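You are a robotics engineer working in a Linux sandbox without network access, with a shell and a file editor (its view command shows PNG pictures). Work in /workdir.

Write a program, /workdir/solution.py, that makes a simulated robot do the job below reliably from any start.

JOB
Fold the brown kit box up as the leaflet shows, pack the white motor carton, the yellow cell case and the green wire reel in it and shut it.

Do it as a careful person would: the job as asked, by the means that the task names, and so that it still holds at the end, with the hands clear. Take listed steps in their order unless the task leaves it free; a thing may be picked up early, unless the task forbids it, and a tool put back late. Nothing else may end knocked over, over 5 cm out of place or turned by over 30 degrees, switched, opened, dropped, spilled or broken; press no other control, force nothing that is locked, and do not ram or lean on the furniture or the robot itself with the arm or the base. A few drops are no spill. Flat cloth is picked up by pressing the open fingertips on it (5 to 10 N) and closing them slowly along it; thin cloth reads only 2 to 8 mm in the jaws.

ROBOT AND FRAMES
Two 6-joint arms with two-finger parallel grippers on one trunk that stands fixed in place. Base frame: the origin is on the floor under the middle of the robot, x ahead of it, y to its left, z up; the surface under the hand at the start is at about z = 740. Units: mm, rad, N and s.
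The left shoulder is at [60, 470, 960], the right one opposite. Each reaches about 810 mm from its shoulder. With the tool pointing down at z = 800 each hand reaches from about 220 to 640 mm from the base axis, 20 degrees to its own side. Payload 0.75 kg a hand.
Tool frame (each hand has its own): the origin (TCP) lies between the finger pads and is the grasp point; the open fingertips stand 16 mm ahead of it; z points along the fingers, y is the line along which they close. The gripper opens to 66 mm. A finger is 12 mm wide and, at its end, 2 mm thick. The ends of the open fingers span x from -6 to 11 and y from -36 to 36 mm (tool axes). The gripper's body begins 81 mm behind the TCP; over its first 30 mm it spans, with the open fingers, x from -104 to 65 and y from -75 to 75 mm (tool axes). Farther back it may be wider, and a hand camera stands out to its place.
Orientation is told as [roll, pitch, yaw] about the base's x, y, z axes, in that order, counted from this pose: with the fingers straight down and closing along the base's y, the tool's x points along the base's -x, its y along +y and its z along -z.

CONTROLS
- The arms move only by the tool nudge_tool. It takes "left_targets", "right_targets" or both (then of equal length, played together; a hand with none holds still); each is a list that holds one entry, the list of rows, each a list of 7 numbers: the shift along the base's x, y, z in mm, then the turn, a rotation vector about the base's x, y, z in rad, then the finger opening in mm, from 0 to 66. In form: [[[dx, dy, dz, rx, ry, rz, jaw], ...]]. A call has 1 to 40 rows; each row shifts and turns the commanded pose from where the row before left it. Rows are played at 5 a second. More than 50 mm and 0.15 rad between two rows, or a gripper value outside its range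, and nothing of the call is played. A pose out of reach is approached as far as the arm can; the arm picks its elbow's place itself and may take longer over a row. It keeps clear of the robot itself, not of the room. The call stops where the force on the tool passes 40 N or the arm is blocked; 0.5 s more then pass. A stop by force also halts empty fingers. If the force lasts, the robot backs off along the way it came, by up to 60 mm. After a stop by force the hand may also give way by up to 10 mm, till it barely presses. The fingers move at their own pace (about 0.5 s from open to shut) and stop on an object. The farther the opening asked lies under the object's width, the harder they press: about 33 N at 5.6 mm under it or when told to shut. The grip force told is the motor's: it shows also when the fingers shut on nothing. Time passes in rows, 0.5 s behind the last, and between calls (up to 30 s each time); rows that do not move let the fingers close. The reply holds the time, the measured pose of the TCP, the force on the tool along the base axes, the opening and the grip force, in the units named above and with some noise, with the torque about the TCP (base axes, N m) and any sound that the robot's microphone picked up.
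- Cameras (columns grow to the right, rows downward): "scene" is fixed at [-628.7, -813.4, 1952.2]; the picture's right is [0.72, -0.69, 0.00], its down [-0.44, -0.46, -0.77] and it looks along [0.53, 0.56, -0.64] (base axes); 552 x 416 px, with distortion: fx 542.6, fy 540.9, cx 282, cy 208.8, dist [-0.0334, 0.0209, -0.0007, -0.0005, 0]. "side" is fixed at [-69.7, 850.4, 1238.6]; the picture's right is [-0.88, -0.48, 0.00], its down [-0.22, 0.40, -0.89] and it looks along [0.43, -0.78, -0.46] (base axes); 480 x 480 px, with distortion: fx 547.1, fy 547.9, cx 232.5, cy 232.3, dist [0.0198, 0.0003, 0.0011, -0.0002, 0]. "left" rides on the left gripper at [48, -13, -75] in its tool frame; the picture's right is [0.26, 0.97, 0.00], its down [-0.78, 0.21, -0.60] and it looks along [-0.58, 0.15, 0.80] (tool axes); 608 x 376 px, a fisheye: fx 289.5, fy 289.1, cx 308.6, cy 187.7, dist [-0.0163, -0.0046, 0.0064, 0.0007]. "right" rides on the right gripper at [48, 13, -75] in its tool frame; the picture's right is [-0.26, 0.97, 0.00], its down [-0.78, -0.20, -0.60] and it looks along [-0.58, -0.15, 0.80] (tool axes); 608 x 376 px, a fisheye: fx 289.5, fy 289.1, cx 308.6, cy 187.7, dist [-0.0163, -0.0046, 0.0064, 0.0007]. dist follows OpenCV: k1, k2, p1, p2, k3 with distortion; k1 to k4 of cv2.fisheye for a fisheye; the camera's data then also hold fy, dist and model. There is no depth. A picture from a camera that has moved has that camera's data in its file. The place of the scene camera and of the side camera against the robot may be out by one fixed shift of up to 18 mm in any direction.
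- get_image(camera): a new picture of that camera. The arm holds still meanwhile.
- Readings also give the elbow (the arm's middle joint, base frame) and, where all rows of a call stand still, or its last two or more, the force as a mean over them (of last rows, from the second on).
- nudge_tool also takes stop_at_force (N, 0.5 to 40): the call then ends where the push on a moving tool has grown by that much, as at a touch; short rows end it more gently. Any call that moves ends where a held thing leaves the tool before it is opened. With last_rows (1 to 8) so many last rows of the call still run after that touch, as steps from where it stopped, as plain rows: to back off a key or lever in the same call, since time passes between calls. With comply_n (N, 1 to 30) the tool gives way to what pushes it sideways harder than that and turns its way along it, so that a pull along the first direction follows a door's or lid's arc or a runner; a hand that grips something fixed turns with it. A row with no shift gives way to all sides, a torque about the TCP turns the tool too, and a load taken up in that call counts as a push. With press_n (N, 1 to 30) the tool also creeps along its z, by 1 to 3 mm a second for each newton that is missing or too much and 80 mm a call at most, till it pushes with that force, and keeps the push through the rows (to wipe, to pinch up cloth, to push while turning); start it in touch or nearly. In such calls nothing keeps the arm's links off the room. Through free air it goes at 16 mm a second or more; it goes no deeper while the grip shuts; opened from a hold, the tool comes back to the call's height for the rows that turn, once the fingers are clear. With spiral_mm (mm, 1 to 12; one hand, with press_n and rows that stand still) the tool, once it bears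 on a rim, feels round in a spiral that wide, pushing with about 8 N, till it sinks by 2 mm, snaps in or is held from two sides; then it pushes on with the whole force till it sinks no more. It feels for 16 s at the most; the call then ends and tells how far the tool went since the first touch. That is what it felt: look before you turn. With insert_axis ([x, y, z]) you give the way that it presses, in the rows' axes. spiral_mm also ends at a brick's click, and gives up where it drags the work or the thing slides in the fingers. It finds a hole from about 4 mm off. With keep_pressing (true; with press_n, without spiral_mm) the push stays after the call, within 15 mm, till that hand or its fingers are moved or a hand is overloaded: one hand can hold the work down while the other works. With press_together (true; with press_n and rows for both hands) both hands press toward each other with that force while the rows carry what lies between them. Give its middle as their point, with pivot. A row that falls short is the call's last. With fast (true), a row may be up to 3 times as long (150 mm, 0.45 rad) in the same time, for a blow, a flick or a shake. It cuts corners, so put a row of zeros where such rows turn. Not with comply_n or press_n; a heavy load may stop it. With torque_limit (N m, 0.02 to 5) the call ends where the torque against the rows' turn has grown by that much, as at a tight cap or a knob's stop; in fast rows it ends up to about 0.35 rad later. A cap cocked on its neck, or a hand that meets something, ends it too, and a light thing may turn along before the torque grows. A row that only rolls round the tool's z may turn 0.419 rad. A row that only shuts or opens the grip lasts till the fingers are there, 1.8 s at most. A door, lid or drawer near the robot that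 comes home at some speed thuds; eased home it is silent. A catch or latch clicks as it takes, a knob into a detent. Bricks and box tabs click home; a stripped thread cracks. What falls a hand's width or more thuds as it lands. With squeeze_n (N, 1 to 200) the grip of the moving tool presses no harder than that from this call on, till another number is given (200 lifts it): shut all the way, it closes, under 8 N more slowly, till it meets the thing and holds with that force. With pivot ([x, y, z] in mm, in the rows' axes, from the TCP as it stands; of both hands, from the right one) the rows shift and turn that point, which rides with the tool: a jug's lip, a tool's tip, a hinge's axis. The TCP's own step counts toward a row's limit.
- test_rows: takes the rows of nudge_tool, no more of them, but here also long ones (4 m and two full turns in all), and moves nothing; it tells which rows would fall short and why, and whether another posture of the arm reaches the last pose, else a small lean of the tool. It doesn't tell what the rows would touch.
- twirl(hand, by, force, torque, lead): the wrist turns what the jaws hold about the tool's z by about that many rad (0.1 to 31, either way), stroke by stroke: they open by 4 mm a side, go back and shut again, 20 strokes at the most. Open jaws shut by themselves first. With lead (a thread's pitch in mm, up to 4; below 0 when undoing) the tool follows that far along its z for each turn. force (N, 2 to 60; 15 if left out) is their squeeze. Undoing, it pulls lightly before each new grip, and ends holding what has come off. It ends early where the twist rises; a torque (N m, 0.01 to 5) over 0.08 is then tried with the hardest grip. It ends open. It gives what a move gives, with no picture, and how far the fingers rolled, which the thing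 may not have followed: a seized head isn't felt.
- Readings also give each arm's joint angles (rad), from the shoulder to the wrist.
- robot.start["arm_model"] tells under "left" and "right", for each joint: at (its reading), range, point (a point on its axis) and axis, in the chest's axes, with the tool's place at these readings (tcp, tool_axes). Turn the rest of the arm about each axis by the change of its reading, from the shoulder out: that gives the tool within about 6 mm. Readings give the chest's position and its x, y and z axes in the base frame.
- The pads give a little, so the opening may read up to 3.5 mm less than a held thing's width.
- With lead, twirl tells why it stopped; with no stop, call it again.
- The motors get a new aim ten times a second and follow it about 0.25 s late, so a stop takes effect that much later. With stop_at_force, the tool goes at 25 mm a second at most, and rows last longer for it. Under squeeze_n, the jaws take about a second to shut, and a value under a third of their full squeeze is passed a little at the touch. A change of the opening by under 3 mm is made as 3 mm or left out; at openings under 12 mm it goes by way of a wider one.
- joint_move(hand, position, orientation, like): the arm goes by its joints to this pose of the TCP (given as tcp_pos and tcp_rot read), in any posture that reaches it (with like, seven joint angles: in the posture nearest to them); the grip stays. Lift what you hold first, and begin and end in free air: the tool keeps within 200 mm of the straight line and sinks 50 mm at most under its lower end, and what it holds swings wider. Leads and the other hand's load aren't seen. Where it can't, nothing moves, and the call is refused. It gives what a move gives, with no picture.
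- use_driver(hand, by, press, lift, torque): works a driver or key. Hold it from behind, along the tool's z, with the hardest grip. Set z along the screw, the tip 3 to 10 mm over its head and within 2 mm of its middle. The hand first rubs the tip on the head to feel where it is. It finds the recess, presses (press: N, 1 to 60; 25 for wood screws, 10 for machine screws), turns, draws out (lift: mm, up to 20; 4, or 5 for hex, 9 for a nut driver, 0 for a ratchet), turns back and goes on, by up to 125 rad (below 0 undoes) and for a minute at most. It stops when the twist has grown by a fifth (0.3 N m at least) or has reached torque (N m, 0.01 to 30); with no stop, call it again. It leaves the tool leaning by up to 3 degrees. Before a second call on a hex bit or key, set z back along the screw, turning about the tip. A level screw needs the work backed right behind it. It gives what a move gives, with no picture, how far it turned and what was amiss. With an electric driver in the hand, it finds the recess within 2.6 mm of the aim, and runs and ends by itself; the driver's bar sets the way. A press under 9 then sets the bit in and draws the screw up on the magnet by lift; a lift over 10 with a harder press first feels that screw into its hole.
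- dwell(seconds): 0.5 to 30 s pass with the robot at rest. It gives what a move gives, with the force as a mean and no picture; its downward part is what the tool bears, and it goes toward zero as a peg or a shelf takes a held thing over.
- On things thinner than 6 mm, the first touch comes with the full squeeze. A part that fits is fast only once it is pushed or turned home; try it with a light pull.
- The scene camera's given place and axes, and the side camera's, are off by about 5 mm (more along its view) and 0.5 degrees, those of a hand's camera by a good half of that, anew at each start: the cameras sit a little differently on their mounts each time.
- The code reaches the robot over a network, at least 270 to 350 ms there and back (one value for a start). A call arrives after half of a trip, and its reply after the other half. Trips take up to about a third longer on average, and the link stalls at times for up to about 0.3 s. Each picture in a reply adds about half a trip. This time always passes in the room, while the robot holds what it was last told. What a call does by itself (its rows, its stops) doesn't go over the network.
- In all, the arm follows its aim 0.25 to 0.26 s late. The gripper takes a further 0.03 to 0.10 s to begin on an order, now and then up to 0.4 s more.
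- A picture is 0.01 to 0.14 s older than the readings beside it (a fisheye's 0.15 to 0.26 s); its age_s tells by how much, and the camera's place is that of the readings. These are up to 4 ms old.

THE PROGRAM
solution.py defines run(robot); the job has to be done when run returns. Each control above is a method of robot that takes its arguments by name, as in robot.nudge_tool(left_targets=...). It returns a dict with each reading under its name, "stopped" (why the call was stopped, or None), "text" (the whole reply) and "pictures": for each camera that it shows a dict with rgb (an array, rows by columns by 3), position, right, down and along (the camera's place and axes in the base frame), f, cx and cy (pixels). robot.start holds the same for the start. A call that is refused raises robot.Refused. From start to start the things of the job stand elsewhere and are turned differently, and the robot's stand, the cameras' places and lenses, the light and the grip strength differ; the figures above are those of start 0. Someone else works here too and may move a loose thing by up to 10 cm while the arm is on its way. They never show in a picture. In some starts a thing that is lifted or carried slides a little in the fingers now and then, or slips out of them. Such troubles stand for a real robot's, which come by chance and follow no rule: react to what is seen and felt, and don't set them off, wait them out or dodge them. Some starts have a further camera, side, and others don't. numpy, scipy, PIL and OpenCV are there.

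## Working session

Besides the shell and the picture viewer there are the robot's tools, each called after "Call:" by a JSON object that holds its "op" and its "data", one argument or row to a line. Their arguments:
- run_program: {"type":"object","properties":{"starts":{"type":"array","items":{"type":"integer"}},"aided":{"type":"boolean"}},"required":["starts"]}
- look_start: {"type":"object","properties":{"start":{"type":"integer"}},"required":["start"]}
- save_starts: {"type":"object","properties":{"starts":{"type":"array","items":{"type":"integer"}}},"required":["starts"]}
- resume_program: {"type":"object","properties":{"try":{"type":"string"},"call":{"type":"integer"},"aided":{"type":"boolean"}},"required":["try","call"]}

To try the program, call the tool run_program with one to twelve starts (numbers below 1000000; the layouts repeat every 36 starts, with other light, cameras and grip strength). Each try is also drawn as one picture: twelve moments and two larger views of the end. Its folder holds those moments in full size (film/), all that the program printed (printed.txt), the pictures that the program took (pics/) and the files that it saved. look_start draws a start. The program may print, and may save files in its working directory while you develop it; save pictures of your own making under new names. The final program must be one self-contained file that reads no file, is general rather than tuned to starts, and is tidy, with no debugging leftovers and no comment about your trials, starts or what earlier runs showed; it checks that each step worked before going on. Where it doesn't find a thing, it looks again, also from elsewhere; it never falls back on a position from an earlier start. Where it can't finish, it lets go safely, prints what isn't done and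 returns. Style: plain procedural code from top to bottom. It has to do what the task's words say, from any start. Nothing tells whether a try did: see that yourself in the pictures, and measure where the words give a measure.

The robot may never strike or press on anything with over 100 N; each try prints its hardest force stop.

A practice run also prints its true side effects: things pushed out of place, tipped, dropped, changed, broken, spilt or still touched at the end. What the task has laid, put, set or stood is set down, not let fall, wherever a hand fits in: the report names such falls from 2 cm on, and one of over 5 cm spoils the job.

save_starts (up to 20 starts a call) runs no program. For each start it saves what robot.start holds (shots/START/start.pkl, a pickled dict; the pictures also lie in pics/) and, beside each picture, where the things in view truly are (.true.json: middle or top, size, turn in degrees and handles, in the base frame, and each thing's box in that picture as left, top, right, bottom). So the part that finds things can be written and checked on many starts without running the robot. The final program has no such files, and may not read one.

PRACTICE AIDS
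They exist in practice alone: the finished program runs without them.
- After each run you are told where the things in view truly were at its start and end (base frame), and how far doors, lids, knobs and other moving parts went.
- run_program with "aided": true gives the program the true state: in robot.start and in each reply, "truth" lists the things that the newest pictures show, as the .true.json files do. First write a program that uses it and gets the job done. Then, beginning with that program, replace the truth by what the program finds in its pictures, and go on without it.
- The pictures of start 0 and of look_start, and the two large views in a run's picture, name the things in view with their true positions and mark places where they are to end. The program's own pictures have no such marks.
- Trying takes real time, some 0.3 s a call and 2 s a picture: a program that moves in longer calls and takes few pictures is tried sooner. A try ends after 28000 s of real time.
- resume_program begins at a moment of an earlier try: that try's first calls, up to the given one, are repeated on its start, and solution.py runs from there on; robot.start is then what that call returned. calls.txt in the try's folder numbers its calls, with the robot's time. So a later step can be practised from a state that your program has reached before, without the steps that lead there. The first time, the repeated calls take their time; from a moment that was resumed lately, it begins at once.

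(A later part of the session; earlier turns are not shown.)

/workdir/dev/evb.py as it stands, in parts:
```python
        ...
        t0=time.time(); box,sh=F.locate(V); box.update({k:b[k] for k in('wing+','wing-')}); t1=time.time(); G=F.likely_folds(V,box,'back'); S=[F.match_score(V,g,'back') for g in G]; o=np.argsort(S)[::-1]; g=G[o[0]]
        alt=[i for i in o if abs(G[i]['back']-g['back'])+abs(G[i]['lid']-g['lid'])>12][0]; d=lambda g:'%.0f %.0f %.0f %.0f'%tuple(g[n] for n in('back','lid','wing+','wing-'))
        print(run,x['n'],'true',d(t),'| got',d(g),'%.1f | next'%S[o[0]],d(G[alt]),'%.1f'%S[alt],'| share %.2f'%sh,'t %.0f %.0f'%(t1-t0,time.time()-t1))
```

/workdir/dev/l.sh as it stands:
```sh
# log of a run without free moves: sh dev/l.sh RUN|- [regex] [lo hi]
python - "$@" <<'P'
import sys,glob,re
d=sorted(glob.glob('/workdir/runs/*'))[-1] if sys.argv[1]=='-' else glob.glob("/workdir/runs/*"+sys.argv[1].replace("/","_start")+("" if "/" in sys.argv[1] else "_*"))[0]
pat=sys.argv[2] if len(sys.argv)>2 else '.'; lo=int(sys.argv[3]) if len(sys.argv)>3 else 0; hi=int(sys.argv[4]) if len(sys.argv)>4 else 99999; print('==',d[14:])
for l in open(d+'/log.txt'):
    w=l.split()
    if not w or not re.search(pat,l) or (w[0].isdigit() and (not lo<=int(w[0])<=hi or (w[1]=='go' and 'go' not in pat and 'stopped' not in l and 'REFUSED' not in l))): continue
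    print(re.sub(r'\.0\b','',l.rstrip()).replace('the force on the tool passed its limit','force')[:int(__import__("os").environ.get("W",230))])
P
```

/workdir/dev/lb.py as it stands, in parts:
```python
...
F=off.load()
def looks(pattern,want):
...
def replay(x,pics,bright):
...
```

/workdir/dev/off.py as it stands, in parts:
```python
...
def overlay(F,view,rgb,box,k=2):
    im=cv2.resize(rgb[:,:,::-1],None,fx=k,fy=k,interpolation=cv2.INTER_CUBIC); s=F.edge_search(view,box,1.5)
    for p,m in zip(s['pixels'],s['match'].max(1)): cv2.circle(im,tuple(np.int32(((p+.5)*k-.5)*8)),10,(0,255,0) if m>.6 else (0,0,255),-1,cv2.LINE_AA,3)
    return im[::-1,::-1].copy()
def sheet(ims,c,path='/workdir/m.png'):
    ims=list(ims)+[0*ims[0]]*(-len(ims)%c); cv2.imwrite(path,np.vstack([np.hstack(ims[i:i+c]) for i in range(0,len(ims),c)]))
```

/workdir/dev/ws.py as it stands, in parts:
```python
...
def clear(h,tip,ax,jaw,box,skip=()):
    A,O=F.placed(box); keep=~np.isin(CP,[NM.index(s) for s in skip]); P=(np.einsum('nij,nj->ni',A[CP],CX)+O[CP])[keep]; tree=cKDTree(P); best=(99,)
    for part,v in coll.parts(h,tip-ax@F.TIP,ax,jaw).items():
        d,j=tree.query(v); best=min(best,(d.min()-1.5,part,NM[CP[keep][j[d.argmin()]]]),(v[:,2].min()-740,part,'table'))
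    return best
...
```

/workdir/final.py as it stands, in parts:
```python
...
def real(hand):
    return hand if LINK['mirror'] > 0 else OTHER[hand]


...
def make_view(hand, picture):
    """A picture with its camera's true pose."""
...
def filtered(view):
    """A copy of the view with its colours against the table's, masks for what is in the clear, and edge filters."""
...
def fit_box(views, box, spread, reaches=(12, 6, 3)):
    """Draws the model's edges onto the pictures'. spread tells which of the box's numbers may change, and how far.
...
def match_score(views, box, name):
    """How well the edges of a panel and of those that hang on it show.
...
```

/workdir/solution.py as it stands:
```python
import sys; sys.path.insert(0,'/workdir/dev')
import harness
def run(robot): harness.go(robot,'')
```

```bash
cd /workdir; cp good_121.py solution.py; for s in 0 3 33 8; do W=190 sh dev/l.sh 128/$s "raise_lid|pinch_wing|fold_wing|TEST|REFUSED|LOOK.*back=|let_go|slide_tray" | awk '/raise_lid/{f=1} f' | head -22; done
```

```text
362 raise_lid:1147 l [50 -97.5 22.6] d[0 -0.9 0.4] r[-0.2 -0.2 -0.5] F[-7 5 -5] g8.4
364 go raise_lid:1148 r [-9.7 360.7 101.4] d[0.3 0.1 0.9] r[-0.2 0.3 0.4] F[-2 -0 4] g0
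366 raise_lid:1151 l [50.9 -90.4 19.7] d[0.9 -2.4 -2.3] r[0.1 -0.4 0.6] F[4 -6 2] g8.4 | r [-9.8 -30.9 202.2] d[0.2 2.9 2.2] r[-0.3 0.2 -0] F[9 11 -0] g0
368 raise_lid:1153 r [-11 274.8 190] d[-1 -0.6 0.2] r[-0 0.4 -0.2] F[-8 -3 -2] g0
370 raise_lid:1154 r [-10.9 275.5 248.6] d[-0.9 0.2 -1.2] r[-0.3 0.3 -0.3] F[0 -0 -6] g0
380 LOOK ('back',) [406.5 55.8 180.4] err [7.9 5.4 0.3] front=92/89 top=87/88 inner=94/92 back=38/37 lid=13/14 side+=93/90 fear+=90/90? bear+=90/88 side-=92/92 fear-=90/90 bear-=88/89?
386 slide_tray:1222 l [51.4 -86.5 20.6] d[1.4 1.5 -1.4] r[0 -0.1 -0.1] F[9 4 1] g8.7
392 LOOK () [411.1 -28.4 122.1] err [5.5 3.9 0.3] front=92/89 top=87/85 inner=94/92? back=38/35 lid=13/13 side+=93/90 fear+=90/90? bear+=90/88 side-=92/92 fear-=90/90 bear-=88/89
398 go pinch_wing:1173 r [144.4 199 149.7] d[0.4 -1.9 1.4] r[-0.4 -0.3 -0.4] F[3 -1 3] g66
400 pinch_wing:1175 r [101.2 201.6 148] d[-0.8 -0.1 0.2] r[-0.4 -0.1 -0] F[9 -5 -2] g0
402 let_go:1446 l [49.6 -87.2 93.5] d[-0.4 0.8 1.5] r[-0.2 0.4 0.1] F[3 1 -5] g20.8
404 let_go:1446 r [99.8 201.4 215.2] d[-2.2 -0.2 -2.5] r[-0.3 -0 -0.1] F[-0 0 -4] g12.1
412 LOOK ('back', 'wing+') [409.7 -33.3 124.4] err [7.1 6.3 0.5] front=92/89? top=87/84 inner=94/95 back=35/34 lid=12/13 side+=93/90 fear+=90/90? bear+=90/88 side-=92/92 fear-=90/90 bear-=88
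418 slide_tray:1222 l [49.4 -88.6 22] d[-0.6 -0.6 0] r[-0.2 -0.1 -0.1] F[10 4 2] g8.7
424 LOOK () [412.3 -27.6 121.8] err [7.3 5.9 0.3] front=92/89? top=87/82 inner=94/95? back=35/34 lid=12/13 side+=93/90 fear+=90/90? bear+=90/88 side-=92/92 fear-=90/90 bear-=88/88
430 go pinch_wing:1173 r [143.7 212.1 141.3] d[-0.3 0.3 1.5] r[-0.4 -0.2 -0.2] F[3 -0 3] g66
432 pinch_wing:1175 r [102.2 212.5 140.7] d[0.2 0.7 0.8] r[0.1 -0 0.1] F[6 -3 -1] g1.9
434 fold_wing:1185 r [69.4 201 149.9] d[0.7 1 0.9] r[-0.2 -0.2 0.6] F[6 -7 -1] g1.9
437 fold_wing:1188 r [96.2 170.8 172.7] d[-0.3 1.7 -0.3] r[-0.1 -0.3 0.3] F[-8 8 -2] g29.8
439 fold_wing:1190 r [95.2 170.7 242.3] d[-1.3 1.6 -0.7] r[0.1 -0.2 -0] F[-1 0 -4] g29.8
449 LOOK ('back', 'wing+') [410.9 -29.6 122.1] err [7.3 6.5 0.5] front=92/90 top=87/81 inner=94/98 back=40/37 lid=10/12 side+=93/90 fear+=90/90? bear+=90/88 wing+=73/75 side-=92/92 fear-=90/
451 go pinch_wing:1173 r [-145.4 196.9 132.3] d[-1.4 1.7 0.4] r[-0.1 -0.5 -0.2] F[2 5 4] g65.7
384 raise_lid:1147 l [50.1 -97.3 20.3] d[0.1 -0.7 -2] r[-0.1 0 -0.4] F[-5 5 -4] g8.5
386 go raise_lid:1148 r [-11.3 359.8 99.9] d[-1.3 -0.8 -0.5] r[-0.2 0.6 0] F[-2 -1 4] g0
388 raise_lid:1151 l [49.9 -89.1 19.2] d[-0.1 -1.1 -2.8] r[0.2 0 0.1] F[6 -7 2] g8.5 | r [-11.4 -32.6 201.7] d[-1.4 1.2 1.7] r[-0.6 0.3 -0.2] F[10 13 -3] g0
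390 raise_lid:1153 r [-10.7 273.6 190.6] d[-0.7 -1.8 0.8] r[-0 0.2 0.5] F[-8 -3 -1] g0
392 raise_lid:1154 r [-10.1 276.2 249.9] d[-0.1 0.9 0.1] r[-0.2 -0 -0.5] F[0 0 -5] g0
402 LOOK ('back',) [423.4 63.7 180.2] err [-6.2 -4.3 -0.2] front=91/89 top=92/90 inner=90/90 back=38/37 lid=13/15 side+=93/91 fear+=90/90 bear+=88/88 side-=91/92? fear-=89/90 bear-=88/89?
408 slide_tray:1222 l [51.2 -89.8 21.6] d[1.2 -1.8 -0.4] r[-0.3 -0.1 0] F[9 3 3] g8.7
414 LOOK () [429.3 -16.1 122.5] err [-9.1 -6.1 -0.7] front=91/89? top=92/87 inner=90/90? back=38/34 lid=13/14 side+=93/91 fear+=90/90 bear+=88/88 side-=91/92 fear-=89/90? bear-=88/89
420 go pinch_wing:1173 r [144.6 198.8 150.2] d[0.7 -1.1 1.2] r[-0.6 0.1 -0.1] F[2 -1 3] g65.9
422 pinch_wing:1175 r [100 199.6 149.1] d[-1.9 -1.3 0.8] r[-0.6 -0 -0.3] F[1 -2 -4] g0
424 let_go:1446 l [49.4 -87 92] d[-0.6 1 0] r[-0.3 0.1 -0.2] F[0 0 -4] g20.9
426 let_go:1446 r [100.1 199.3 217.5] d[-1.9 -1.7 -0.8] r[-0.6 0.1 -0.4] F[-1 1 -4] g12
434 LOOK ('back', 'wing+') [429.5 -20.1 124.3] err [-7.5 -3.7 0] front=91/89? top=92/86 inner=90/90? back=35/34 lid=12/14 side+=93/91 fear+=90/90 bear+=88/88 side-=91/92 fear-=89/90? bear-=8
440 slide_tray:1222 l [49.1 -87.3 21.6] d[-0.9 0.7 -0.4] r[-0.1 -0.2 -0.2] F[8 4 2] g8.8
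446 LOOK () [427.8 -17 122.5] err [-7.7 -3.9 0.1] front=91/89? top=92/84 inner=90/90? back=35/34 lid=12/14 side+=93/91 fear+=90/90 bear+=88/88 side-=91/92 fear-=89/90? bear-=88/89
452 go pinch_wing:1173 r [143.1 207.9 142.4] d[-0.8 -0.8 0.3] r[-0.5 -0 -0.4] F[2 -1 3] g65.7
454 pinch_wing:1175 r [101.7 211.3 143.4] d[-0.3 0.7 2.6] r[-0.4 -0.1 -0.1] F[3 -2 0] g2
456 fold_wing:1185 r [71 200.1 151.2] d[2.4 0.6 1.9] r[-0.3 -0.3 0.6] F[6 -6 -0] g2
459 fold_wing:1188 r [95 171.3 172.4] d[-1.5 2.8 -0.8] r[0.1 0.1 0.1] F[-7 7 -1] g30
461 fold_wing:1190 r [94.9 169.5 243.8] d[-1.6 1 0.7] r[0.1 -0.1 -0.1] F[-2 0 -5] g30
471 LOOK ('back', 'wing+') [427.2 -17.5 122.7] err [-7.4 -4.2 -0.2] front=91/89? top=92/82 inner=90/90? back=39/37 lid=12/15 side+=93/91 fear+=90/90 bear+=88/88 wing+=75/75 side-=91/92 fear-
473 go pinch_wing:1173 r [-144.7 192 134.2] d[-0.7 0.5 -0.1] r[-0.3 -0.5 -0.2] F[3 5 4] g65.9
369 raise_lid:1147 l [50.5 -97.2 21.9] d[0.5 -0.6 -0.4] r[0.1 0.1 -0.3] F[-5 5 -4] g8.6
371 go raise_lid:1148 r [-12.5 362.6 98.9] d[-2.5 1.9 -1.5] r[-0.3 0.2 0.1] F[-1 2 2] g0
373 raise_lid:1151 l [49.7 -88.6 21.4] d[-0.3 -0.6 -0.6] r[0.1 0.1 0.2] F[5 -7 2] g8.4 | r [-10 -33.9 200.3] d[0 -0.1 0.3] r[-0.3 0.2 0.4] F[9 12 -2] g0
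375 raise_lid:1153 r [-10.5 275.3 191.7] d[-0.5 -0 2] r[-0.1 0.4 0.3] F[-5 -3 -2] g0
377 raise_lid:1154 r [-10.3 275.2 250.6] d[-0.3 -0.2 0.8] r[-0.5 0.2 0.1] F[-0 -0 -5] g0
387 LOOK ('back',) [416.4 59.2 181.4] err [-0.5 2.7 -0.1] front=89/89 top=96/91 inner=80/88 back=38/36 lid=13/15 side+=92/91 fear+=89/90 bear+=88/88 side-=92/92 fear-=89/90 bear-=87/88?
393 slide_tray:1222 l [49.7 -89.7 21.9] d[-0.3 -1.7 -0.1] r[-0.2 0.1 0.3] F[9 3 3] g8.8
399 LOOK () [425.6 -24 123.2] err [-3.3 0.4 -1.2] front=89/89? top=96/89 inner=80/88? back=38/34 lid=13/14 side+=92/91 fear+=89/90 bear+=88/88 side-=92/92 fear-=89/90? bear-=87/88
405 go pinch_wing:1173 r [145.7 203.7 147.2] d[1.7 1 0.1] r[-0.5 0.1 -0.2] F[1 -1 3] g65.7
407 pinch_wing:1175 r [101.1 201.2 149.4] d[-0.9 -1.5 2.3] r[-0.6 -0.1 0] F[6 -4 -2] g0
409 let_go:1446 l [48.1 -88.3 91.2] d[-1.9 -0.3 -0.8] r[-0.2 0.5 -0] F[0 -0 -4] g21
411 let_go:1446 r [99.3 201.7 218.4] d[-2.7 -1 1.3] r[-0.3 0.2 -0.2] F[0 -1 -4] g12
419 LOOK ('back', 'wing+') [428.6 -27.5 126.2] err [-0.5 3.2 0.1] front=89/89? top=96/87 inner=80/88? back=91/33 lid=90/14 side+=92/91 fear+=89/90 bear+=88/88 wing+=9/0 side-=92/92 fear-=89/
425 slide_tray:1222 l [49.7 -87.3 18.8] d[-0.3 0.7 -3.2] r[0.3 0 0.6] F[-2 0 1] g8.6
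431 LOOK () [423.9 -23.6 123.5] err [-1.3 1.9 0.6] front=89/89? top=96/85 inner=80/88? back=91/33 lid=90/13 side+=92/91 fear+=89/90 bear+=88/88 wing+=9/0 side-=92/92 fear-=89/90? bear-=87/88
437 slide_tray:1222 l [50.1 -88.4 22.2] d[0.1 -0.4 0.2] r[-0 -0.2 -0.1] F[9 4 2] g8.8
443 LOOK () [422.6 -22.7 121.9] err [-1.1 1.6 0.6] front=89/89? top=96/84 inner=80/88? back=91/33 lid=90/13 side+=92/91 fear+=89/90 bear+=88/88 wing+=9/0 side-=92/92 fear-=89/90? bear-=87/88
449 let_go:1446 l [49.5 -87.5 91.8] d[-0.5 0.5 -0.2] r[0.1 0.2 -0.2] F[1 1 -4] g20.8
457 LOOK ('back', 'wing+') [422.1 -23.4 122] err [-0.8 3.5 0.4] front=89/89? top=96/82 inner=80/88? back=91/33 lid=90/13 side+=92/91 fear+=89/90 bear+=88/88 wing+=6/0 side-=92/92 fear-=89/90
463 let_go:1446 l [50.2 -87.8 92.2] d[0.2 0.2 0.2] r[-0.2 0.3 0.1] F[0 0 -5] g20.8
471 LOOK ('back', 'wing+') [422.1 -23.6 122] err [-0.8 3.3 0.5] front=89/89? top=96/81 inner=80/88? back=91/33 lid=90/13 side+=92/91 fear+=89/90 bear+=88/88 wing+=9/0 side-=92/92 fear-=89/90
477 let_go:1446 l [50.3 -85.3 93] d[0.3 2.7 1] r[-0 0.2 -0.3] F[0 -0 -4] g20.8
393 raise_lid:1147 l [50.6 -97.1 21] d[0.6 -0.5 -1.3] r[-0.2 0.2 -0.5] F[-6 5 -6] g8.6
395 go raise_lid:1148 r [-10.9 362.2 100.3] d[-0.9 1.5 -0.1] r[-0.4 0.1 0.4] F[-2 1 3] g0
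397 raise_lid:1151 l [50.2 -89.4 20.8] d[0.2 -1.4 -1.2] r[-0.2 -0.2 0.5] F[5 -6 1] g8.4 | r [-11.5 -32.4 201.4] d[-1.5 1.4 1.3] r[-0.7 0.3 -0] F[10 14 -3] g0
399 raise_lid:1153 r [-10.1 274.3 190.2] d[-0.1 -1 0.4] r[-0.3 0.4 0.1] F[-8 -3 -1] g0
401 raise_lid:1154 r [-9.6 275.5 249.4] d[0.4 0.1 -0.4] r[-0.3 0.2 0.2] F[0 -1 -6] g0
411 LOOK ('back',) [417 56.6 180.6] err [-0.6 -0.7 0.1] front=91/89 top=82/88 inner=97/92 back=40/37 lid=12/15 side+=93/91 fear+=90/90 bear+=90/88 side-=92/92? fear-=90/90 bear-=88/88?
417 slide_tray:1222 l [49.7 -88.3 21.7] d[-0.3 -0.3 -0.3] r[-0.1 -0 0] F[10 4 2] g8.6
423 LOOK () [421.2 -23.8 122.2] err [-2.3 -1.9 -0.3] front=91/89? top=82/86 inner=97/92? back=40/35 lid=12/14 side+=93/91 fear+=90/90 bear+=90/88 side-=92/92 fear-=90/90? bear-=88/88
429 go pinch_wing:1173 r [144.5 200.7 150.4] d[0.5 0.7 1.2] r[-0.2 0.1 -0.2] F[2 -1 3] g66
431 pinch_wing:1175 r [101.6 200.5 149.3] d[-0.4 0.2 0.3] r[0.1 0 -0.3] F[7 -3 0] g1.8
433 fold_wing:1185 r [70.7 188.4 156.5] d[1.5 0.8 -0.8] r[-0.3 -0 0.8] F[7 -8 -1] g1.8
436 fold_wing:1188 r [95.3 155.2 177.9] d[-1.2 -0.1 -0.7] r[0 -0.2 -0] F[-6 10 -2] g29.8
438 fold_wing:1190 r [95.3 154.8 247.7] d[-1.2 -0.5 -0.8] r[-0.2 -0.3 -0.1] F[-1 1 -4] g29.8
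448 LOOK ('back', 'wing+') [417.5 -26.5 121.9] err [-1.2 0.1 0.1] front=91/89? top=82/84 inner=97/92? back=38/36 lid=10/12 side+=93/91 fear+=90/90 bear+=90/88 wing+=70/73 side-=92/92 fear-=9
450 go pinch_wing:1173 r [-144.4 198.4 129.9] d[-0.4 0.5 0.2] r[-0.5 -0.3 -0.1] F[4 6 4] g65.8
452 pinch_wing:1175 r [-70.1 198 130.2] d[-0.1 0.1 0.6] r[-0.3 -0.4 0.2] F[-2 -3 0] g1.8
473 LOOK ('back', 'flap') [431.6 -33.9 119.1] err [-1.4 0.1 -0.1] front=91/89? top=82/84 inner=97/92? back=38/35 lid=11/14 flap=88/85 side+=93/91 fear+=90/90 bear+=90/88 wing+=71/73 side-=92
479 slide_tray:1222 l [49.1 -89 22.2] d[-0.9 -1 0.2] r[-0.2 0.2 -0.1] F[-10 -5 -5] g8.6
485 LOOK () [420.1 -20.8 121.8] err [-1.3 -1 -0] front=91/89? top=82/82 inner=97/92? back=38/35 lid=11/14 flap=88/85 side+=93/91 fear+=90/90 bear+=90/88 wing+=71/73 side-=92/92 fear-=90/90? 
491 go pinch_wing:1173 r [-145 180.8 115.9] d[-1 -1.2 1.9] r[-0.7 -0.2 0.1] F[1 1 3] g66
493 pinch_wing:1175 r [-102.4 183.4 112.7] d[-0.4 0.2 -0.5] r[0 -0.3 -0.1] F[-2 -6 -0] g1.8
495 fold_wing:1185 r [-69.7 171.2 122.7] d[-0.5 -0.2 0.9] r[-0.1 0 -0.4] F[0 -2 2] g1.8
```

```bash
cd /workdir/dev; cat looks.py; echo ----; cat lb.py; echo ----; cat off.py; echo ---; cat ov.py
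```

```text
"""offline: the looks of earlier runs. iter_looks(run) yields (look record, views)"""
import off,pickle,glob,sys
import numpy as np, cv2
F=off.load()
def iter_looks(run,only=None):
    rec=pickle.load(open(glob.glob(f'/workdir/runs/{run}/rec.pkl')[0],'rb')); m=None; V=[]
    marks=[x for x in rec if x['kind']=='mark']; resumed=rec[0]['kind']=='mark'
    for i,x in enumerate(rec):
        if x['kind']=='pic' and x['cam']!='scene':
            st=x['st']
            if st['mirror']!=m:
                m=F.LINK['mirror']=st['mirror']; br={h:(marks[0]['bright'][h] if resumed else -9) for h in F.SIDE}; tb={}
            h=F.real(x['cam'])
            if np.ndim(br[h]) and x['n']>60 and only and not any(y['kind']=='look' and y['n'] in only and 0<=y['n']-x['n']<=2 for y in rec[i:i+4]): continue
            for g in F.SIDE: F.ARM[g]=dict(st['ARM'][g],brightest=br[g]); F.ARM[g].update(tb.get(g,{}))
            p=dict(x['pic']); p['rgb']=cv2.imdecode(p['rgb'],1); v=F.make_view(h,p); br[h]=F.ARM[h]['brightest']; tb[h]={'table':F.ARM[h]['table']}; v.update(n=x['n'],items=x['items'],rgb=p['rgb'],true=x['box']); V=V[-5:]+[v]
        if x['kind']=='look' and (not only or x['n'] in only):
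            x['off']=V[-1].get('off') or [y for y in rec[:i] if 'st' in y][-1]['st'].get('off')
            yield x,[v for v in V if v['n']>=x['n']-(4 if x['changed'] and run>'087' else 1)]
if __name__=='__main__':
    for run in sys.argv[1:]:
        rec=pickle.load(open(glob.glob(f'/workdir/runs/{run}/rec.pkl')[0],'rb'))
        for x in rec:
            if x['kind']=='look':
                a,t=x['after'],x['true']; bad=[f"{n}:{a[n]:.0f}/{t[n]:.0f}({x['before'][n]:.0f})" for n in list(F.PANELS)[1:] if abs(a[n]-t[n])>7 and n in x.get('fresh',[n])]
                print(run,x['n'],x['changed'][:1],f"{a['x']-t['x']:.0f} {a['y']-t['y']:.0f} {F.wrapped(a['yaw']-t['yaw']):.1f}",' '.join(bad))
----
"""re-run look() offline on recorded looks: python lb.py glob changed"""
import off,pickle,sys,glob,time
import numpy as np, cv2
F=off.load()
def looks(pattern,want):
    for d in sorted(glob.glob('/workdir/runs/'+pattern)):
        rec=pickle.load(open(d+'/rec.pkl','rb')); marks=[x for x in rec if x['kind']=='mark']
        if not marks: continue
        bright=marks[0]['bright']
        for i,x in enumerate(rec):
            if x['kind']=='look' and want(x):
                pics=[]
                for y in rec[i-1::-1]:
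                    if y['kind']=='pic': pics.insert(0,y)
                    if len(pics)==(4 if x['changed'] else 2): break
                yield d[14:],x,pics,bright
def replay(x,pics,bright):
    st=pics[0]['st']; F.LINK.update(mirror=st['mirror'],seen=x['seen']); F.BOX.clear(); F.BOX.update(x['before']); V=[]
    for y in pics:
        for g in F.SIDE: F.ARM[g]=dict(y['st']['ARM'][g],brightest=bright[g])
        p=dict(y['pic']); p['rgb']=cv2.imdecode(p['rgb'],1); V.append(F.make_view(F.real(y['cam']),p))
    it=iter(V*9); F.travel=lambda *a:None; F.take_picture=lambda h:next(it); F.post=lambda *a:None
    try: F.look(*x['changed'])
    except F.Trouble as e: return None
    return dict(F.BOX)
if __name__=='__main__':
    for name,x,pics,bright in looks(sys.argv[1],lambda x:x['changed']==('back',) and not 750<x['n']<2000*(sys.argv[1]=='113_start6')):
        b=replay(x,pics,bright); t=x['true']; a=x['after']
        f=lambda b:'none' if not b else '%5.1f %5.1f %3.0f %3.0f'%(b['x']-t['x'],b['y']-t['y'],b['back'],b['lid'])
        print(name,x['n'],'true %3.0f %3.0f'%(t['back'],t['lid']),'| was',f(a),'| now',f(b),flush=True)
----
"""offline helpers: loads the parts of the final program as module F"""
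import sys,types,glob,pickle,os,time; sys.path.insert(0,'/workdir/dev')
import numpy as np, cv2, cam
np.set_printoptions(precision=2,suppress=True,linewidth=170)
def source(): return ''.join(open(f).read() for f in sorted(glob.glob('/workdir/src/p*.py')))
def load():
    open('/workdir/final.py','w').write(source()); F=types.ModuleType('final'); exec(compile(source(),'/workdir/final.py','exec'),F.__dict__); return F
def overlay(F,view,rgb,box,k=2):
    im=cv2.resize(rgb[:,:,::-1],None,fx=k,fy=k,interpolation=cv2.INTER_CUBIC); s=F.edge_search(view,box,1.5)
    for p,m in zip(s['pixels'],s['match'].max(1)): cv2.circle(im,tuple(np.int32(((p+.5)*k-.5)*8)),10,(0,255,0) if m>.6 else (0,0,255),-1,cv2.LINE_AA,3)
    return im[::-1,::-1].copy()
def sheet(ims,c,path='/workdir/m.png'):
    ims=list(ims)+[0*ims[0]]*(-len(ims)%c); cv2.imwrite(path,np.vstack([np.hstack(ims[i:i+c]) for i in range(0,len(ims),c)]))
---
from resid import *
V=views_of('056_start8'); ims=[]
for i in (6,8):
    v=V[i]; t=v['true']; F.BOX.update({**t,**{n:0 for n in list(F.PANELS)[1:]}}); box=F.blank_in_view(v,F.BOX)[0]
    fr=F.placed(box); xs=np.arange(-150,150,.25); ys=np.arange(-210,-50,.25)
    P=np.stack(np.meshgrid(xs,ys,[1.5]),-1)[:,:,0]@fr[0][0].T+fr[1][0]; im=cv2.remap(v['rgb'][:,:,::-1].copy(),np.float32(F.project(v,P)),None,cv2.INTER_CUBIC)
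    im=np.uint8(np.clip((im-np.median(im))*2.2+128,0,255))
    for p in F.MARK_AT: cv2.circle(im,(int((p[0]+150)*4),int((p[1]+210)*4)),1,(0,0,255),-1)
    ims.append(im)
cv2.imwrite('/workdir/m.png',np.vstack(ims))
```

```bash
cd /workdir/dev; cat > lb2.py <<'E'
"""scores of the lid hypotheses in recorded looks: python lb2.py glob"""
from lb import *
ms0=F.match_score; S=[]
def ms(v,b,n):
    s=ms0(v,b,n)
    if n=='back': S.append((s,b['back'],b['lid']))
    return s
F.match_score=ms
for name,x,pics,bright in looks(sys.argv[1],lambda x:x['changed'][:1]==('back',)):
    S.clear(); b=replay(x,pics,bright); t=x['true']; seen=set(); out=[]
    for s,bk,l in sorted(S,reverse=True):
        k=(round(bk/4),round(l/4))
        if k not in seen: seen.add(k); out.append('%.0f:(%.0f %.0f)'%(s,bk,l))
    print(name,x['n'],x['changed'][1:],'true %.0f %.0f'%(t['back'],t['lid']),'->',b and '%.0f %.0f'%(b['back'],b['lid']),b and ' '.join('%s %.0f/%.0f'%(n,b[n],t[n]) for n in x['changed'][1:]),'|',*out[:4],flush=True)
E
nproc; for s in 0 3 5 8 16 21 26 33; do OMP_NUM_THREADS=1 python lb2.py 128_start$s > /tmp/lb_$s.txt 2>&1 & done; wait; cat /tmp/lb_*.txt
```

```text
2
128_start0 380 () true 37 14 -> 38 13  | 154:(39 13) 86:(71 104) 38:(78 90) 35:(83 101)
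128_start0 412 ('wing+',) true 34 13 -> 35 12 wing+ 0/0 | 265:(35 12) 87:(87 92) 73:(91 89) 49:(33 -43)
128_start0 449 ('wing+',) true 37 12 -> 40 10 wing+ 73/75 | 251:(40 10) 208:(40 10) 107:(87 93) 89:(90 89)
128_start0 476 ('flap',) true 36 14 -> 38 11 flap 93/92 | 236:(39 11) 59:(32 -5) 55:(90 82) 54:(86 90)
128_start0 513 ('wing-',) true 38 13 -> 41 11 wing- 73/73 | 215:(41 11) 68:(86 93) 60:(82 99) 51:(89 84)
128_start0 613 () true 90 69 -> 89 71  | 157:(90 70) 112:(89 91) 75:(90 64) 10:(71 33)
128_start0 627 () true 90 90 -> 90 91  | 100:(89 93) 82:(90 92) 72:(90 64) 70:(90 75)
128_start0 647 () true 90 92 -> 91 91  | 102:(89 93) 86:(91 93) 76:(90 63) 63:(90 76)
128_start16 472 () true 37 15 -> 38 13  | 151:(39 13) 103:(83 101) 82:(70 105) 26:(63 44)
128_start16 509 ('wing+',) true 37 15 -> 39 13 wing+ 72/74 | 254:(40 13) 115:(90 89) 43:(37 -13) 41:(45 45)
128_start16 536 ('flap',) true 35 14 -> 38 10 flap 88/84 | 237:(38 10) 185:(37 12) 81:(90 86) 77:(92 91)
128_start16 573 ('wing-',) true 37 13 -> 40 10 wing- 71/73 | 226:(40 10) 156:(39 11) 72:(93 89) 68:(90 97)
128_start16 675 () true 90 67 -> 89 69  | 157:(91 67) 113:(89 91) 101:(90 90) 5:(52 18)
128_start16 689 () true 90 91 -> 92 90  | 96:(91 91) 95:(90 92) 55:(91 53) 49:(90 80)
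128_start16 709 () true 90 92 -> 92 90  | 98:(91 91) 95:(89 93) 57:(91 54) 41:(90 77)
128_start21 437 () true 37 14 -> 38 14  | 159:(38 14) 67:(72 103) 56:(83 102) 30:(81 63)
128_start21 474 ('wing+',) true 37 14 -> 38 12 wing+ 72/73 | 232:(39 12) 97:(88 93) 88:(91 89) 42:(36 -50)
128_start21 499 ('flap',) true 36 14 -> 38 12 flap 93/92 | 232:(39 12) 195:(38 13) 65:(89 88) 54:(33 -9)
128_start21 536 ('wing-',) true 37 12 -> 38 10 wing- 72/73 | 216:(39 10) 147:(37 12) 54:(85 96) 50:(88 88)
128_start21 636 () true 90 67 -> 91 68  | 139:(91 68) 89:(90 90) -5:(44 33) -7:(66 39)
128_start21 650 () true 90 91 -> 93 93  | 70:(91 95) 48:(91 59) 45:(90 75) 41:(90 85)
128_start21 670 () true 90 92 -> 93 93  | 74:(91 95) 52:(90 74) 52:(91 61) 41:(89 84)
128_start26 444 () true 38 15 -> 39 15  | 169:(39 15) 78:(83 101) 71:(77 98) 27:(81 66)
128_start26 481 ('wing+',) true 38 15 -> 38 16 wing+ 71/73 | 227:(38 16) 94:(86 94) 75:(91 89) 37:(39 -49)
128_start26 508 ('flap',) true 37 15 -> 40 12 flap 90/87 | 225:(40 12) 64:(90 86) 52:(37 -14) 51:(38 -49)
128_start26 545 ('wing-',) true 39 14 -> 41 12 wing- 74/73 | 205:(41 12) 81:(90 84) 69:(83 97) 37:(92 101)
128_start26 645 () true 90 68 -> 90 69  | 143:(91 68) 109:(91 89) 86:(88 92) 62:(91 59)
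128_start26 659 () true 90 91 -> 93 91  | 58:(91 90) 45:(92 55) 33:(91 74) 3:(43 4)
128_start26 679 () true 90 92 -> 92 89  | 79:(90 92) 63:(91 90) 58:(91 54) 41:(90 76)
128_start3 402 () true 37 15 -> 38 13  | 161:(39 13) 73:(82 102) 72:(66 110) 38:(81 86)
128_start3 434 ('wing+',) true 34 14 -> 35 12 wing+ 3/0 | 224:(35 12) 85:(91 90) 73:(88 92) 56:(34 -48)
128_start3 471 ('wing+',) true 37 15 -> 39 12 wing+ 75/75 | 238:(40 12) 96:(85 94) 85:(89 90) 57:(37 -49)
128_start3 498 ('flap',) true 36 15 -> 39 12 flap 91/90 | 212:(39 12) 65:(37 -45) 59:(38 -47) 58:(84 99)
128_start3 535 ('wing-',) true 38 13 -> 40 11 wing- 71/73 | 213:(40 11) 61:(35 -13) 51:(81 103) 49:(33 -45)
128_start3 635 () true 90 68 -> 90 70  | 148:(91 69) 110:(90 91) 60:(-13 22) 25:(-1 33)
128_start3 649 () true 90 92 -> 91 92  | 98:(91 95) 83:(90 96) 59:(-15 25) 57:(90 75)
128_start3 669 () true 90 92 -> 92 92  | 106:(90 95) 83:(91 94) 61:(-16 25) 57:(90 75)
128_start33 387 () true 36 15 -> 38 13  | 164:(39 13) 69:(83 102) 41:(78 96) 39:(91 52)
128_start33 419 ('wing+',) true 33 14 -> 32 17 wing+ 0/0 | 101:(36 17) 98:(89 90) 88:(92 89) 42:(33 -44)
128_start33 457 ('wing+',) true 33 13 -> 91 90 wing+ 6/0 | 76:(90 90) 76:(35 19) 65:(32 -12) 64:(88 90)
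128_start33 471 ('wing+',) true 33 13 -> 91 90 wing+ 9/0 | 86:(91 90) 74:(34 19) 60:(32 -12) 58:(91 87)
128_start33 485 ('wing+',) true 33 13 -> 90 90 wing+ 12/0 | 99:(87 93) 77:(90 90) 72:(35 18) 72:(34 19)
128_start5 469 () true 37 14 -> 39 12  | 107:(40 12) 85:(72 103) 56:(83 101) 34:(76 92)
128_start5 506 ('wing+',) true 36 11 -> 38 8 wing+ 71/73 | 246:(38 8) 95:(89 91) 67:(91 89) 43:(35 -15)
128_start5 531 ('flap',) true 34 14 -> 37 11 flap 82/81 | 217:(37 11) 94:(89 89) 74:(92 89) 55:(93 81)
128_start5 570 ('flap',) true 36 15 -> 38 12 flap 100/99 | 226:(39 12) 74:(91 85) 70:(85 95) 49:(96 91)
128_start5 595 ('wing-',) true 38 14 -> 40 12 wing- 71/73 | 205:(40 12) 132:(38 14) 75:(91 86) 53:(85 98)
128_start5 714 () true 90 68 -> 90 69  | 159:(91 68) 127:(90 90) 124:(89 91) 85:(89 68)
128_start5 728 () true 90 90 -> 90 92  | 90:(90 93) 74:(91 92) 57:(91 61) 55:(91 70)
128_start5 748 () true 90 92 -> 92 90  | 73:(90 86) 71:(92 91) 57:(91 71) 55:(91 54)
128_start8 411 () true 37 15 -> 40 12  | 144:(40 12) 61:(82 102) 49:(69 106) 21:(74 71)
128_start8 448 ('wing+',) true 36 12 -> 38 10 wing+ 70/73 | 247:(39 10) 108:(88 92) 103:(91 90) 49:(37 -49)
128_start8 473 ('flap',) true 35 14 -> 38 11 flap 88/85 | 234:(39 11) 169:(38 12) 96:(87 93) 84:(89 88)
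128_start8 510 ('wing-',) true 38 12 -> 40 9 wing- 73/73 | 221:(40 9) 151:(39 11) 97:(84 96) 82:(89 88)
128_start8 610 () true 90 68 -> 90 70  | 149:(91 69) 118:(90 90) 117:(89 91) 85:(92 64)
128_start8 624 () true 90 91 -> 90 92  | 73:(90 87) 71:(91 92) 45:(91 54) 41:(90 76)
128_start8 644 () true 90 92 -> 90 92  | 86:(89 93) 69:(91 94) 44:(91 57) 38:(89 77)
```

```bash
cd /workdir/dev; cat > /tmp/v.py <<'E'
import sys; sys.path.insert(0,'/workdir/dev')
from lb import *
run,n=sys.argv[1],int(sys.argv[2])
for name,x,pics,bright in looks(run,lambda x:x['n']==n):
    st=pics[0]['st']; F.LINK.update(mirror=st['mirror'],seen=x['seen']); V=[]
    for y in pics:
        for g in F.SIDE: F.ARM[g]=dict(y['st']['ARM'][g],brightest=bright[g])
        p=dict(y['pic']); p['rgb']=cv2.imdecode(p['rgb'],1); V.append(F.filtered(F.make_view(F.real(y['cam']),p)))
    o=st['off']; t=dict(x['true']); t['x']+=o[0]; t['y']+=o[1]
    b=F.fit_box(V,t,{'x':5,'y':5,'yaw':2,'back':2,'lid':2},(8,5,3))[0]; print({k:round(float(b[k]-t[k]),1) for k in('x','y','yaw','back','lid')},F.match_score(V,b,'back'))
    off.sheet([off.overlay(F,v,v['rgb'],b,1) for v in V],2)
E
python /tmp/v.py 128_start33 419
```

```text
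{'x': 1.3, 'y': -1.1, 'yaw': -0.1, 'back': 0.4, 'lid': -0.3} 248.30147833457795
```

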